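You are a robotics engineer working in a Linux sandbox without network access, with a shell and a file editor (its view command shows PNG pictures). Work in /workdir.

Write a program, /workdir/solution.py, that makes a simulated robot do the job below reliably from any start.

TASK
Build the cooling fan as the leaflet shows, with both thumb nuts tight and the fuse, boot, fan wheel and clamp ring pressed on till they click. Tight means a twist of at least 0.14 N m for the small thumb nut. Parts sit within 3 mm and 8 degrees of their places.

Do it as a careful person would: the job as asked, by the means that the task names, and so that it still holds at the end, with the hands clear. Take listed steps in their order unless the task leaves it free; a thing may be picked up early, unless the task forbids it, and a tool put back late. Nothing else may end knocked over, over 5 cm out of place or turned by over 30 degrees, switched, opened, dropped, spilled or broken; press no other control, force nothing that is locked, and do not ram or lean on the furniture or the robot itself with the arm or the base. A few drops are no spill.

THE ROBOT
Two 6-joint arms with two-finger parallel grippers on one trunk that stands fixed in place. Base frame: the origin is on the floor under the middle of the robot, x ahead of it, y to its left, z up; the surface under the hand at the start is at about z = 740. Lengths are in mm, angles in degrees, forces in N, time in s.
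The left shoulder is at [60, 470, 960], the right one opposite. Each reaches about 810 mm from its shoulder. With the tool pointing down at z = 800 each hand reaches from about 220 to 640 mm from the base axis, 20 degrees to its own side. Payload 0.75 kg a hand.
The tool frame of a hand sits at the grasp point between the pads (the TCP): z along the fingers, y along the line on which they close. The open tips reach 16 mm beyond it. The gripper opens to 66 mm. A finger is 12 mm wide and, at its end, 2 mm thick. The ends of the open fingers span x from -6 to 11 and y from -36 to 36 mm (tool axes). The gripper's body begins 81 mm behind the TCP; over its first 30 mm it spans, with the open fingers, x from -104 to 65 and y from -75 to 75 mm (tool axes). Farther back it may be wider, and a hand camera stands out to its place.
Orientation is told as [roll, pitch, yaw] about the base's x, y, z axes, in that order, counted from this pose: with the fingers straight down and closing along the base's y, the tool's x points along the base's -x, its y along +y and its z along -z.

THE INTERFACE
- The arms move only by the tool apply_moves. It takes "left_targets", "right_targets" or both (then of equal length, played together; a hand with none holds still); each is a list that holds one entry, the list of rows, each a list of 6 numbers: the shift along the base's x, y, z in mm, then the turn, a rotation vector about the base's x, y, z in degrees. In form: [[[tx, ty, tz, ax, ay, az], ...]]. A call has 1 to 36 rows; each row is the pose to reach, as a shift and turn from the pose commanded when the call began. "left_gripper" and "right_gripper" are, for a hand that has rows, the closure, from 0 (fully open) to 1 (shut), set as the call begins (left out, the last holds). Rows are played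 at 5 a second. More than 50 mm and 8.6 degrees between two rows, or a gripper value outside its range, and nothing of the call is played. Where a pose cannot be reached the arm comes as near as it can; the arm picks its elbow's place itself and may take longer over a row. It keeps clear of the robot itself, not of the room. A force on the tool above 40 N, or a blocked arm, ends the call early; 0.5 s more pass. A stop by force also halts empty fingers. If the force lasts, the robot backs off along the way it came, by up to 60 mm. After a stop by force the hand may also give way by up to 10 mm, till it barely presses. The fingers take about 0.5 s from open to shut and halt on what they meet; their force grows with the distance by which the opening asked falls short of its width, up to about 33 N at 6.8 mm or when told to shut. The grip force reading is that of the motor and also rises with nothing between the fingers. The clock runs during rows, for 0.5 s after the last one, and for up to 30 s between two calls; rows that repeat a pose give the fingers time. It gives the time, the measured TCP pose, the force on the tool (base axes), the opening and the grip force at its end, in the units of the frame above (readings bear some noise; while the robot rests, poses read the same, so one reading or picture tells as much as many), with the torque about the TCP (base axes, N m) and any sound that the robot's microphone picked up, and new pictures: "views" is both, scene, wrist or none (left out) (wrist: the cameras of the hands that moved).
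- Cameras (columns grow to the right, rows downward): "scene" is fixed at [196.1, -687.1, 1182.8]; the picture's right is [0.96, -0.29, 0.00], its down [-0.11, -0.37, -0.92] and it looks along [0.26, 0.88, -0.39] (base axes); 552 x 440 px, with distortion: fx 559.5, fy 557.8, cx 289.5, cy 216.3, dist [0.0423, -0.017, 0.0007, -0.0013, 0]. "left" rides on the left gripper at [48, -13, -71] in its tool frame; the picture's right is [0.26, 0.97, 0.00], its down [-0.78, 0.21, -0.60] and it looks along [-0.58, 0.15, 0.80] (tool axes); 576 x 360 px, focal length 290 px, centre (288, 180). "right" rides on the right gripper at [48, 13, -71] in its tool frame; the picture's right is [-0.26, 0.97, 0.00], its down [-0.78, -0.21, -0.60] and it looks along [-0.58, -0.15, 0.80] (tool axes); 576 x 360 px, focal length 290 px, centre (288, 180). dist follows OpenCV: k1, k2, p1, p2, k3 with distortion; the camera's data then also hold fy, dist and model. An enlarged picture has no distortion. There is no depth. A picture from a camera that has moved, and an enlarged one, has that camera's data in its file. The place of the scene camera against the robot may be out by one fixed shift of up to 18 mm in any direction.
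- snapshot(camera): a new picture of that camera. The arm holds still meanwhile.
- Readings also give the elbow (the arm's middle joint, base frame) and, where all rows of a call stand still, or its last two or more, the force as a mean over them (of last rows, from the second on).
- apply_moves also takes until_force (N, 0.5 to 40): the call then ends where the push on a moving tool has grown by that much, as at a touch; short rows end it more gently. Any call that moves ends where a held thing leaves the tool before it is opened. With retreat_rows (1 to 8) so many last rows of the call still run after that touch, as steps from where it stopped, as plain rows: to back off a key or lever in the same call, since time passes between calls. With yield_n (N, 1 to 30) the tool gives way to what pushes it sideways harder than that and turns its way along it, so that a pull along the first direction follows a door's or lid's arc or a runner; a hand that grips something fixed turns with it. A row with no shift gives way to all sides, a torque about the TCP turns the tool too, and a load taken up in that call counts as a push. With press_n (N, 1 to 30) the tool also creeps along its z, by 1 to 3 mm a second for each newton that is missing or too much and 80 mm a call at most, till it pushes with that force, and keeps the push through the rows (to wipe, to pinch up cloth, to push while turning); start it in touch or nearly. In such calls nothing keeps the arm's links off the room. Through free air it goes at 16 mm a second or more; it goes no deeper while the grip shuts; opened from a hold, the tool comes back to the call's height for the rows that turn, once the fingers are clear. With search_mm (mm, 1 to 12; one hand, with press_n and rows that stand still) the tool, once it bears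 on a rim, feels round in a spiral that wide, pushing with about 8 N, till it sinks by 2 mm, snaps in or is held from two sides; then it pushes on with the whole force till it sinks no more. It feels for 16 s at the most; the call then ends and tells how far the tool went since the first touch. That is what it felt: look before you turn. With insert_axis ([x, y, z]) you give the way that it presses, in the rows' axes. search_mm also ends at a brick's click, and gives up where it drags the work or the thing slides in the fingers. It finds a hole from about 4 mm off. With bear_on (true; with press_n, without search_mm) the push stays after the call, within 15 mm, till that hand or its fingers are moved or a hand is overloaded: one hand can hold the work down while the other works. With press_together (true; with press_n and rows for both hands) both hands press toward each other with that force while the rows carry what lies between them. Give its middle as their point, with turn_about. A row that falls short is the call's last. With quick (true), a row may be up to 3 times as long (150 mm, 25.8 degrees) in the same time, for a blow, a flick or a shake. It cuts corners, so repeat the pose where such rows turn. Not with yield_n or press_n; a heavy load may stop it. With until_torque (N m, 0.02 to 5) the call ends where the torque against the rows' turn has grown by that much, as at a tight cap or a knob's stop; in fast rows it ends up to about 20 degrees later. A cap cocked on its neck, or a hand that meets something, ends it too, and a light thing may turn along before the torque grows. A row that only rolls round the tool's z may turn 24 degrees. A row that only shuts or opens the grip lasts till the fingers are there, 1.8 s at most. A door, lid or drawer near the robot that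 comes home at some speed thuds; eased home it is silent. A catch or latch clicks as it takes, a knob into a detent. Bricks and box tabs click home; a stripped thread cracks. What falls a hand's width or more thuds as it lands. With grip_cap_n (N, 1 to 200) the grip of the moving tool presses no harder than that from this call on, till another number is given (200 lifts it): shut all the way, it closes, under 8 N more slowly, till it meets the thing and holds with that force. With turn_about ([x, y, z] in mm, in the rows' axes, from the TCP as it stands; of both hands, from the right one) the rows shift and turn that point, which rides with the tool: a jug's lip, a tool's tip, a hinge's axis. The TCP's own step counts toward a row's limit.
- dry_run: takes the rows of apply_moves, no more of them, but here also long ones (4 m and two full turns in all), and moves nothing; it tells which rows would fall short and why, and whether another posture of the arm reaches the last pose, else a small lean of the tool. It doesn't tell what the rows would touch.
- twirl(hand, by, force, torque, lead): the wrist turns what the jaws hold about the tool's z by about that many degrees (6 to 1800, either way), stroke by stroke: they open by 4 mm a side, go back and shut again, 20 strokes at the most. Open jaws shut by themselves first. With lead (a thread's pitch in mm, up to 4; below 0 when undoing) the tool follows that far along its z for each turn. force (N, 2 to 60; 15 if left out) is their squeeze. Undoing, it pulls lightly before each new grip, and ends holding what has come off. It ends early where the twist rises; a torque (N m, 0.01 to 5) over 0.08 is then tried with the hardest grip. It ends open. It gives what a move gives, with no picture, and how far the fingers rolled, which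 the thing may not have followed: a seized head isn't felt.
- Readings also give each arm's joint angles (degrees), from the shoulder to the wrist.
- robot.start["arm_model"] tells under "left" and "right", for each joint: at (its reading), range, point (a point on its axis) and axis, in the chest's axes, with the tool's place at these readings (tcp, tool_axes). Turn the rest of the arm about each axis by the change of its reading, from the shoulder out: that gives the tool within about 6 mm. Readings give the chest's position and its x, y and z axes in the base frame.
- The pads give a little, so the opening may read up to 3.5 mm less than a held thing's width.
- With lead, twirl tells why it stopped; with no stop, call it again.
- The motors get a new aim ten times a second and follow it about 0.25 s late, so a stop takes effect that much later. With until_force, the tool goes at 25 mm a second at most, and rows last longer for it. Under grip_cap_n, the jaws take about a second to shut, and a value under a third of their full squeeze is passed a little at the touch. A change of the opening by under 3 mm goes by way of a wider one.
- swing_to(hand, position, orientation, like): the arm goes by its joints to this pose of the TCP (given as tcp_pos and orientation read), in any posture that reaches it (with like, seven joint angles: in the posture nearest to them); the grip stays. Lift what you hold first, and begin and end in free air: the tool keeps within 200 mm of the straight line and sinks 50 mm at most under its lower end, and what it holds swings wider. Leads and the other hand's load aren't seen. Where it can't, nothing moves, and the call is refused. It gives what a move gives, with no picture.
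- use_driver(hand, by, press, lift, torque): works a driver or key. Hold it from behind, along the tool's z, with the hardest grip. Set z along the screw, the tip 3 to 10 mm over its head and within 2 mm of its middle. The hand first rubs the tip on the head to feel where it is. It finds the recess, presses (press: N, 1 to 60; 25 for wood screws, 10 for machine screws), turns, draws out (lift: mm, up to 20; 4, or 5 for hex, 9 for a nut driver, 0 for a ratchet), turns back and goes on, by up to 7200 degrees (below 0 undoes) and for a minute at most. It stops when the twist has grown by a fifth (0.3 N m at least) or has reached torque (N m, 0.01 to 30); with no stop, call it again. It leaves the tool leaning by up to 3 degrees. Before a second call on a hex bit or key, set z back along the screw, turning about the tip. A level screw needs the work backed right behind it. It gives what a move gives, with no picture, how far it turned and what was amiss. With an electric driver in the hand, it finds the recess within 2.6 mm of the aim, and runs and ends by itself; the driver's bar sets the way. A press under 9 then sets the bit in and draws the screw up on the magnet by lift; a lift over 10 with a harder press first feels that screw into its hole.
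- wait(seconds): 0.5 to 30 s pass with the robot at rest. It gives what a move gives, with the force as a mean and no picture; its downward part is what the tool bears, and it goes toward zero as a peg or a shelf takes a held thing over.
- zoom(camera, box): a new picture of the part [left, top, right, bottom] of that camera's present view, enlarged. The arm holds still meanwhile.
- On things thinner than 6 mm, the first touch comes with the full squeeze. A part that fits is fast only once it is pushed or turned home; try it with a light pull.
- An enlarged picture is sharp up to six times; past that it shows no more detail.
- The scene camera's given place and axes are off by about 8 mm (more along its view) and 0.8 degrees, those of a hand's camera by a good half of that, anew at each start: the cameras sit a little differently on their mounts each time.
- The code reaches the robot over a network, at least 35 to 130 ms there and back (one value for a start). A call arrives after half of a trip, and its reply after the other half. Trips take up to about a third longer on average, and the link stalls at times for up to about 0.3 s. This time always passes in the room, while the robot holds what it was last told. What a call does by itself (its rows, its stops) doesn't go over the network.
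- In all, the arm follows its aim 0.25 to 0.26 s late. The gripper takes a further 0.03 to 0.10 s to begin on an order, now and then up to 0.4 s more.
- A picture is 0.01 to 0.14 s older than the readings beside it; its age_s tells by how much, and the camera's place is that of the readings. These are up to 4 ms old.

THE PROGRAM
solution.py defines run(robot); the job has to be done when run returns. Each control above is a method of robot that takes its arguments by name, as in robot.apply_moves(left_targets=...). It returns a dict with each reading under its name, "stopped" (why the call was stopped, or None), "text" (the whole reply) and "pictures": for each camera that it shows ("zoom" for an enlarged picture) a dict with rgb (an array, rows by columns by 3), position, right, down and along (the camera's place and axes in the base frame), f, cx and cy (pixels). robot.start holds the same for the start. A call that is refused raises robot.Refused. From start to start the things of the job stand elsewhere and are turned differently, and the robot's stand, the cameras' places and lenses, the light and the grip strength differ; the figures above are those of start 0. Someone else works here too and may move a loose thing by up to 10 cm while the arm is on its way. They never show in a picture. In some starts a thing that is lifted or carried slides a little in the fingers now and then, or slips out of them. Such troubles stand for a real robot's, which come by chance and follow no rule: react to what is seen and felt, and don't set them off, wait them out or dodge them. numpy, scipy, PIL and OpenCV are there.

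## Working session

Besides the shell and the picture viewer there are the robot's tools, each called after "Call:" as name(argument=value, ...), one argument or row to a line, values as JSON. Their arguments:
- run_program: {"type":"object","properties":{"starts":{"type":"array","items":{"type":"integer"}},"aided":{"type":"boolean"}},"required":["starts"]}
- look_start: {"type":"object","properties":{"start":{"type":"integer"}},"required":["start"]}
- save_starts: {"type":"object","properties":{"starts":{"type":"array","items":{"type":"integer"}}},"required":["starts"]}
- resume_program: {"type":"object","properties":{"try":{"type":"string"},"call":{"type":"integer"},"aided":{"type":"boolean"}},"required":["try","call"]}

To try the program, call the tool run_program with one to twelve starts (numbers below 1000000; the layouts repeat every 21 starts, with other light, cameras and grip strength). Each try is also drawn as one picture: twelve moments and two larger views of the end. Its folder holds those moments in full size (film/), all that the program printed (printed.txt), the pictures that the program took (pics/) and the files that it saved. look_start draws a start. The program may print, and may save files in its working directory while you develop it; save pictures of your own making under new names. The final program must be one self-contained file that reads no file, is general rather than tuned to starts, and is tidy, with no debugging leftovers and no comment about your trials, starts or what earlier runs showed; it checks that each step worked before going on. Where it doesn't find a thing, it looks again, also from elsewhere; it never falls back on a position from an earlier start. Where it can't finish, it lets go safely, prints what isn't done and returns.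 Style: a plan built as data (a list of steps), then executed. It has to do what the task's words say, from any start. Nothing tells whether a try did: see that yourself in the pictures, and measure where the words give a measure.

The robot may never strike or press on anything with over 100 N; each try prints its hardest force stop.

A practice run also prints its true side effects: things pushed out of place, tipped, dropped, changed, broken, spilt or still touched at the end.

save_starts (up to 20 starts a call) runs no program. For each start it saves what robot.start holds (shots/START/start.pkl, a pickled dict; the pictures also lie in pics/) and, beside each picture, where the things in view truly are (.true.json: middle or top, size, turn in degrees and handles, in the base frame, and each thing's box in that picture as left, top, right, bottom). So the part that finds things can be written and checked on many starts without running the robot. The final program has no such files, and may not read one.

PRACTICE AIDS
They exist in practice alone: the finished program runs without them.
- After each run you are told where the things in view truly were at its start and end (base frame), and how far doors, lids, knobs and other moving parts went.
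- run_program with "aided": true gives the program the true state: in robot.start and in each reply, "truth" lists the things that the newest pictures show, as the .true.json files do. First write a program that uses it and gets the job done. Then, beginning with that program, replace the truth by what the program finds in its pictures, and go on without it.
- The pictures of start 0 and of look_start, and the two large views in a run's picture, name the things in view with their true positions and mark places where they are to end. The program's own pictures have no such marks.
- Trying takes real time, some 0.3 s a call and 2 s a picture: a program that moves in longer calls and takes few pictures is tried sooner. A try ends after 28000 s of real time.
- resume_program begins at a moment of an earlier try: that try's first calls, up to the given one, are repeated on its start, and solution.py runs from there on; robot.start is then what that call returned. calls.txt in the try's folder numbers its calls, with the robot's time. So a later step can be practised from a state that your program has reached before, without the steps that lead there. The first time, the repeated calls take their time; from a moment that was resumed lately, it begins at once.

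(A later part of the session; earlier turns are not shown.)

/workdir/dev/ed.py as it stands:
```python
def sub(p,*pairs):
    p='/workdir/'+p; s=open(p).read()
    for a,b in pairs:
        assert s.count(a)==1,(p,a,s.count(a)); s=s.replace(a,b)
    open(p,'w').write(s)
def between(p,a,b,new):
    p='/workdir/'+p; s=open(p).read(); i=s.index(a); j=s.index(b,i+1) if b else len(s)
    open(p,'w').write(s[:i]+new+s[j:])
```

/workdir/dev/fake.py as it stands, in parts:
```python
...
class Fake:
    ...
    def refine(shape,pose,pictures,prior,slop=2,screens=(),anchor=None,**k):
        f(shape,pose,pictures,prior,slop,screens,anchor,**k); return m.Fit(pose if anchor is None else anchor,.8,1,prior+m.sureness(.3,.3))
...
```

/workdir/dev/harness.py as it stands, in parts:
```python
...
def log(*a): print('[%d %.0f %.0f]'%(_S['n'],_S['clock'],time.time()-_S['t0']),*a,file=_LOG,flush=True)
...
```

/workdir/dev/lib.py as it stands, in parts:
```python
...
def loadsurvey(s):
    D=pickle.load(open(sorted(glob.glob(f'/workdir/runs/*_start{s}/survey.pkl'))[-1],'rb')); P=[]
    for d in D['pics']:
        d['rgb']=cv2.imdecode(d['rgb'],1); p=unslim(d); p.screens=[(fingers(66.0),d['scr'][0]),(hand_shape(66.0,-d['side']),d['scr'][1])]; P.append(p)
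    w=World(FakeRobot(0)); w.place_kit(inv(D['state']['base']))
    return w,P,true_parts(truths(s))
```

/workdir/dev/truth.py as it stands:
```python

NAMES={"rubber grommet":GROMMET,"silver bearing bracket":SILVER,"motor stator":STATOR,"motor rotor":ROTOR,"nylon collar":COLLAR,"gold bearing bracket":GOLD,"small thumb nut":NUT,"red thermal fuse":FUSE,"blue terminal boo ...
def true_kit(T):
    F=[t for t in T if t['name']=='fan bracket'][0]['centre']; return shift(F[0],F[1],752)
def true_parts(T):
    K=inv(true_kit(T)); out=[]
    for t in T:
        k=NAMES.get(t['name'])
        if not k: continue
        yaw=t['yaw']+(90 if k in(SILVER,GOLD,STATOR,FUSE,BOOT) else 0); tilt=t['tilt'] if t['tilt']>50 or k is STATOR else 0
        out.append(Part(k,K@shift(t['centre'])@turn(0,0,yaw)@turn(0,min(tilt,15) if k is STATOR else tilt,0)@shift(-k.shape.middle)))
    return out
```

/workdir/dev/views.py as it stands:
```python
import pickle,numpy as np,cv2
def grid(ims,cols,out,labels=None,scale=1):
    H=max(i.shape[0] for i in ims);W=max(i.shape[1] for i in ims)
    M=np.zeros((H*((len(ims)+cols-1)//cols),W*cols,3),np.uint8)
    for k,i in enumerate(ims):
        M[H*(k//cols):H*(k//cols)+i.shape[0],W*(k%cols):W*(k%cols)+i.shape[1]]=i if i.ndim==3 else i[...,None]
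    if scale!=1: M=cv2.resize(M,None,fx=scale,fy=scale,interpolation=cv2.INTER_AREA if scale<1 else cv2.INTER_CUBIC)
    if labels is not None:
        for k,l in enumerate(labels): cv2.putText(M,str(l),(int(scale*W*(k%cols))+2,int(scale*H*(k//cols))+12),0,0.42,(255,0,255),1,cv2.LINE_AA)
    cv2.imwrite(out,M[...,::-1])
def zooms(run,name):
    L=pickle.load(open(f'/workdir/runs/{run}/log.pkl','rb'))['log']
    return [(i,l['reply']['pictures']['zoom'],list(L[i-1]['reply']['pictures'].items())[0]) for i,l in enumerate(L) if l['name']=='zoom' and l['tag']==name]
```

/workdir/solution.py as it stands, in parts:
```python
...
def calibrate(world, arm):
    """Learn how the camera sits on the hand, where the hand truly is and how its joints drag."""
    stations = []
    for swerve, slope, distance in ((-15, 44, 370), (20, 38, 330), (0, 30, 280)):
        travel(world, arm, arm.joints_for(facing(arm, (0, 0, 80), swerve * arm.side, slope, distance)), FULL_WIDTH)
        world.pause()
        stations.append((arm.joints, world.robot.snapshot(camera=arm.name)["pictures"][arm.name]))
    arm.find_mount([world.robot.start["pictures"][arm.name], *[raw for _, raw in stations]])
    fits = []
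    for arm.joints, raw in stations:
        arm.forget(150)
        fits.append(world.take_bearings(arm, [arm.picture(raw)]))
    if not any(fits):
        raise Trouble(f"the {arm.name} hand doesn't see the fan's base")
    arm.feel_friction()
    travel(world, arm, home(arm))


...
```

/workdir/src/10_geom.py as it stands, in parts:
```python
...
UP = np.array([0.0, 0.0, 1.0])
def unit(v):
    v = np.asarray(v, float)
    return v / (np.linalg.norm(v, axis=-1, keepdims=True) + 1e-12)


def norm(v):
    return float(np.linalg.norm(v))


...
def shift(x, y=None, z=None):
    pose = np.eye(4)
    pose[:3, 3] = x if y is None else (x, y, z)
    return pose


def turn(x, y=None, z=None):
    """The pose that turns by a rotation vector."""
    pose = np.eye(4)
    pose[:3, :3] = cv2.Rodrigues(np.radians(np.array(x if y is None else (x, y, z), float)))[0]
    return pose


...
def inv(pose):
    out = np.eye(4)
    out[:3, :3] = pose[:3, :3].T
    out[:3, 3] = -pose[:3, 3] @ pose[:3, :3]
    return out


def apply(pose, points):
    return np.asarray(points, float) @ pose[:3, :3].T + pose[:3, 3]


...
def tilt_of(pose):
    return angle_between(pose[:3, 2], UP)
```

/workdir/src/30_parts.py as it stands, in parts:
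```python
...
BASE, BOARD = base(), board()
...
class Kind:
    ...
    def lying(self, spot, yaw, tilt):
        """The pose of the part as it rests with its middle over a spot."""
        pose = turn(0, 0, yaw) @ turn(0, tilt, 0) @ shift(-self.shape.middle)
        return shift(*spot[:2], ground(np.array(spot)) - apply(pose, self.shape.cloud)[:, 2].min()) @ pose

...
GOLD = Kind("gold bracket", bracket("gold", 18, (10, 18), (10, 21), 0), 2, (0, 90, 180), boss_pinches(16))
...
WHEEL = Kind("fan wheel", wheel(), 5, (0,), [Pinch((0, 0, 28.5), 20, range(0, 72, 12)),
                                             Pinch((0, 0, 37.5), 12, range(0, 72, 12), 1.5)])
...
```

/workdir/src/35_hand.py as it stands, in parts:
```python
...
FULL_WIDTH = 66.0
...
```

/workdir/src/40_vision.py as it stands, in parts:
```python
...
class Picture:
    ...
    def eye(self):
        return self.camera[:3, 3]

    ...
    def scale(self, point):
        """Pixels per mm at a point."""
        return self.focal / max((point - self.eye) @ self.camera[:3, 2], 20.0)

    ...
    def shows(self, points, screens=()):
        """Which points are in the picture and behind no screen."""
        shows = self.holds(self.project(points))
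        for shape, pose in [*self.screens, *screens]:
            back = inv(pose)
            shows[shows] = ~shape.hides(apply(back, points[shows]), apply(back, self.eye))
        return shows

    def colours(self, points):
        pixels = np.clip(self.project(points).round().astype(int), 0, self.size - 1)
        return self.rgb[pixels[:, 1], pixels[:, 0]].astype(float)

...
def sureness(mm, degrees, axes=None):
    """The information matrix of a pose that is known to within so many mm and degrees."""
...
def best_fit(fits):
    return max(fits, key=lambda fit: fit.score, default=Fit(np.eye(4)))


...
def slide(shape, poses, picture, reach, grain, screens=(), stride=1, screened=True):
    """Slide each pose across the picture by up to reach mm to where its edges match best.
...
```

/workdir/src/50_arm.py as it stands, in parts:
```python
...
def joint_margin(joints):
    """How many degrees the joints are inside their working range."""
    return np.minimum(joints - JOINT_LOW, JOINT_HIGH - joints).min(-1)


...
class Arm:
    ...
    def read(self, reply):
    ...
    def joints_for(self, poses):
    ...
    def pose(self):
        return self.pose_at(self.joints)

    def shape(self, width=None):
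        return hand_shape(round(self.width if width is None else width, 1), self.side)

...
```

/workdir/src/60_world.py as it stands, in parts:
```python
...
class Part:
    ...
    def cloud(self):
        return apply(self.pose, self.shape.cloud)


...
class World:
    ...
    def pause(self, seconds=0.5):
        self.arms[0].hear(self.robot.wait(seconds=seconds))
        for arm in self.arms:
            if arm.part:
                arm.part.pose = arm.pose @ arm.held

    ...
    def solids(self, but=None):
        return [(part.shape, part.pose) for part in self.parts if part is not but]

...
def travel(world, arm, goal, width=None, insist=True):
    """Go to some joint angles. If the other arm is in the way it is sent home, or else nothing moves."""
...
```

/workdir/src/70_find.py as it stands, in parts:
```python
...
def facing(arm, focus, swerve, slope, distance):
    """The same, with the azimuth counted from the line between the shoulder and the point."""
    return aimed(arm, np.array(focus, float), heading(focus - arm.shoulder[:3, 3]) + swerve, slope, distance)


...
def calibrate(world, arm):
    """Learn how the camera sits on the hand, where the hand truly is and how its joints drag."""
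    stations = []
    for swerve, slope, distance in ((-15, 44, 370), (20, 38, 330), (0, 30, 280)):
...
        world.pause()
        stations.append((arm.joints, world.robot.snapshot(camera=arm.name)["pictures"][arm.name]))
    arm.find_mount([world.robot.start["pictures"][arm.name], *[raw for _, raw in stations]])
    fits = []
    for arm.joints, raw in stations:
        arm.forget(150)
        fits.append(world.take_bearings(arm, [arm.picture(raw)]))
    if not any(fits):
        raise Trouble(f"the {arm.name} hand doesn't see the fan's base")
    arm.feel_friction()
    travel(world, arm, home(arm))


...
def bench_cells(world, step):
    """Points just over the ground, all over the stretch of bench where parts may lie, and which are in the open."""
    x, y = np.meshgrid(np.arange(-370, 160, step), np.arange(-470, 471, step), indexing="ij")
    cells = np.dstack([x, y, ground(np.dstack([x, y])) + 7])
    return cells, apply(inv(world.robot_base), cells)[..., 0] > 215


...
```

```bash
cd /workdir
grep -h bearings runs/03[23]_*/log.txt | awk '{print $6}' | sort | awk '{a[NR]=$1} END{print NR,a[1],a[5],a[10],a[20],a[int(NR/2)],a[NR-3],a[NR]}'
python - <<'EOF'
exec(open('dev/ed.py').read())
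sub('src/70_find.py',('''        travel(world, arm, arm.joints_for(facing(arm, (0, 0, 80), swerve * arm.side, slope, distance)), FULL_WIDTH)
        world.pause()
        stations''','''        posts = arm.joints_for([facing(arm, (0, 0, 80), swerve * arm.side, slope, distance + more) for more in range(0, 300, 30)])
        travel(world, arm, posts[np.argmax(np.minimum(joint_margin(posts), 15))], FULL_WIDTH)
        world.pause()
        stations'''))
EOF
cd dev; cat > det0.py <<'EOF'
from lib import *
SUR=[4,9,42,43,44,*range(47,60),61,62]
R={};GG=[];out={}
for s in SUR[int(sys.argv[1])::2]:
    w,P,T=loadsurvey(s); w.parts=T; cells,op=bench_cells(w,20); C=cells[op]-7*UP; C=C[(abs(C[:,1])<330)&(C[:,0]<120)]
    refs=[]
    for p in P:
        v=C[p.shows(C,[(BASE,w.base)])]; c=np.log(p.colours(v)+8); b=v[:,2]==0
        if min(b.sum(),(~b).sum())>30: GG.append(np.median(c[b],0)-np.median(c[~b],0))
        refs.append(np.median(c-np.outer(b,(-.55,-.2,-.36)),0))
    for t in T:
        k=t.kind; scr=[(w.bench,np.eye(4))]+w.solids(t)
        I=[i for i in np.argsort([-p.scale(t.middle) for p in P]) if P[i].shows(t.cloud[::10]).mean()>.8][:3]; V=[P[i] for i in I]
        if not V: print(s,k.name,'unseen'); continue
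        m=shift(t.middle); H=[m@turn(0,0,y)@inv(m)@t.pose for y in (range(0,360,15) if tilt_of(t.pose)>45 else range(-16,17,8))]
        if k in(GOLD,) and tilt_of(t.pose)>45: H=[k.lying(t.middle,y,90) for y in range(0,360,10)]
        f=best_fit(refine(k.shape,q,V,sureness((5,5,2),(6,6,10)),2.5,scr) for _,q in slide(k.shape,H,V[0],6,1.0)[:3])
        ss=[refine(k.shape,f.pose,[p],sureness(1,.5),1,scr).score for p in V]
        R.setdefault(k.name,[]).append((f.score,np.mean(ss),norm(apply(f.pose,k.shape.middle)-t.middle))); out.setdefault(s,[]).append((k.name,f.pose,np.mean(ss)))
        for i in I:
            p=P[i]; sk=k.shape.skin; pts=apply(f.pose,sk[:,:3]+.2*sk[:,3:]); fac=(unit(p.eye-pts)*(sk[:,3:]@f.pose[:3,:3].T)).sum(1)
            vis=(fac>.3)&p.shows(pts,scr+[(k.shape,f.pose)]*(k is not WHEEL))
            for col in set(k.shape.colours[vis]):
                R.setdefault(k.name+' '+col,[]).append(np.median(np.log(p.colours(pts[vis&(k.shape.colours==col)])+8)-refs[i],0)@np.array([[0,1,0],[1,-1,0],[0,-1,1]]).T)
pickle.dump((R,GG,out),open(f'/tmp/det0_{sys.argv[1]}.pkl','wb'))
EOF
time (python det0.py 0 & python det0.py 1; wait); python - <<'EOF'
import pickle,numpy as np
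np.set_printoptions(precision=2,suppress=True,linewidth=200)
A,B=[pickle.load(open(f'/tmp/det0_{i}.pkl','rb')) for i in(0,1)]
G=np.array(A[1]+B[1]); print(G.mean(0),G.std(0))
for k in sorted(A[0]): X=np.array(A[0][k]+B[0].get(k,[])); print('%-22s'%k,*[np.percentile(x,[0,8,50,92,100]) for x in X.T])
pickle.dump({**A[2],**B[2]},open('/workdir/dev/truefits.pkl','wb'))
EOF
```

```text
240 0.52 0.57 0.58 0.60 0.66 0.75 0.76
[-0.41 -0.18 -0.28] [0.06 0.06 0.06]
boot                   [0.6  0.61 0.74 0.79 0.8 ] [0.68 0.7  0.81 0.86 0.89] [0.63 0.73 1.38 2.49 3.71]
boot blue              [-1.28 -1.06 -0.83 -0.38 -0.16] [-0.67 -0.62 -0.4  -0.21 -0.07] [0.17 0.26 0.39 0.49 0.54]
clamp ring             [0.49 0.54 0.68 0.79 0.8 ] [0.51 0.58 0.74 0.81 0.86] [0.47 0.61 1.27 2.96 4.9 ]
clamp ring black       [-1.61 -1.54 -1.28 -1.04 -0.91] [-0.45 -0.33 -0.11 -0.03  0.02] [-0.2  -0.16 -0.01  0.04  0.1 ]
collar                 [0.43 0.48 0.58 0.66 0.67] [0.44 0.48 0.63 0.7  0.72] [0.19 0.73 1.58 3.37 4.67]
collar white           [-0.47 -0.39 -0.22  0.18  0.46] [-0.15 -0.11 -0.03  0.01  0.05] [-0.14 -0.12 -0.07 -0.03 -0.  ]
fan wheel              [0.46 0.55 0.64 0.67 0.71] [0.56 0.65 0.75 0.78 0.79] [0.75 0.84 1.85 2.78 5.77]
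fan wheel cream        [-0.04  0.08  0.25  0.34  0.44] [-0.06 -0.03  0.01  0.04  0.08] [-0.14 -0.11 -0.09 -0.06 -0.04]
fuse                   [0.53 0.61 0.73 0.82 0.83] [0.66 0.69 0.84 0.87 0.92] [0.18 0.38 1.17 4.4  6.9 ]
fuse red               [-1.5  -1.3  -1.04 -0.74 -0.5 ] [0.11 0.39 0.7  0.95 1.05] [-0.2  -0.19 -0.12 -0.03  0.02]
gold bracket           [0.4  0.52 0.61 0.72 0.75] [0.51 0.59 0.69 0.77 0.78] [0.52 0.79 1.37 1.93 3.96]
gold bracket gold      [-0.67 -0.53 -0.4  -0.05  0.26] [-0.23 -0.07  0.08  0.16  0.2 ] [-0.86 -0.73 -0.63 -0.55 -0.47]
grommet                [0.38 0.59 0.72 0.84 0.87] [0.37 0.71 0.83 0.87 0.88] [0.44 0.77 1.41 3.48 6.51]
grommet black          [-1.58 -1.42 -1.02 -0.88 -0.74] [-0.31 -0.2  -0.06  0.    0.05] [-0.27 -0.13 -0.03  0.02  0.06]
rotor                  [0.5  0.55 0.61 0.69 0.71] [0.59 0.61 0.66 0.71 0.73] [0.47 0.69 1.25 2.29 4.54]
rotor iron             [-0.81 -0.73 -0.54 -0.2   0.28] [-0.12 -0.09 -0.05 -0.01  0.06] [-0.06 -0.02  0.01  0.05  0.05]
rotor steel            [-0.59 -0.55 -0.38 -0.15 -0.04] [-0.22 -0.16 -0.09 -0.02  0.03] [-0.14 -0.1  -0.05 -0.01  0.01]
silver bracket         [0.41 0.47 0.59 0.66 0.72] [0.46 0.49 0.64 0.72 0.75] [0.55 0.78 1.34 2.71 3.6 ]
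silver bracket steel   [-0.64 -0.56 -0.32  0.22  0.44] [-0.18 -0.11 -0.05 -0.01  0.02] [-0.11 -0.08 -0.04  0.01  0.03]
stator                 [0.23 0.26 0.55 0.63 0.66] [0.22 0.29 0.67 0.73 0.74] [0.65 0.73 1.68 4.19 7.48]
stator brass           [-1.3  -0.44 -0.23  0.32  0.39] [-0.08 -0.04  0.14  0.25  0.72] [-1.13 -0.93 -0.43 -0.07 -0.02]
stator copper          [-1.32 -1.05 -0.82 -0.33 -0.02] [-0.03  0.05  0.47  0.6   0.7 ] [-1.   -0.86 -0.52 -0.08  0.03]
stator cream           [-1.05 -0.39  0.18  0.36  0.41] [-0.1  -0.03  0.01  0.07  0.48] [-0.42 -0.12 -0.08 -0.05 -0.01]
stator iron            [-1.02 -0.85 -0.51 -0.17  0.1 ] [-0.13 -0.11 -0.04  0.01  0.04] [-0.09 -0.04  0.    0.05  0.06]
thumb nut              [0.47 0.5  0.64 0.74 0.77] [0.58 0.64 0.72 0.77 0.79] [0.34 0.73 1.31 2.46 2.9 ]
thumb nut brass        [-0.85 -0.68 -0.43  0.05  0.44] [-0.17 -0.    0.17  0.24  0.26] [-1.1  -1.02 -0.91 -0.58 -0.25]
real	0m52.576s
user	1m41.394s
sys	0m1.967s
```

```bash
cd /workdir; wc -l src/*.py dev/*.py
```

```text
    98 src/10_geom.py
   166 src/20_shape.py
   175 src/30_parts.py
    87 src/35_hand.py
   231 src/40_vision.py
   287 src/50_arm.py
   223 src/60_world.py
   193 src/65_plan.py
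   104 src/70_find.py
   203 src/80_skills.py
    29 src/85_nuts.py
    20 dev/at597.py
    38 dev/base.py
    35 dev/cal1.py
    21 dev/cal2.py
    25 dev/det0.py
     8 dev/ed.py
    37 dev/fake.py
    26 dev/geo1.py
    22 dev/geo2.py
    31 dev/geo3.py
    19 dev/geo4.py
    24 dev/geo5.py
    24 dev/geo6.py
    37 dev/geo7.py
    21 dev/geo8.py
   107 dev/harness.py
    30 dev/kin.py
    79 dev/lib.py
    14 dev/plans.py
     2 dev/steps.py
    12 dev/truth.py
    13 dev/views.py
    16 dev/x1.py
    19 dev/x2.py
    13 dev/x3.py
    24 dev/x4.py
    38 dev/x5.py
    20 dev/x6.py
    11 dev/x7.py
  2582 total
```

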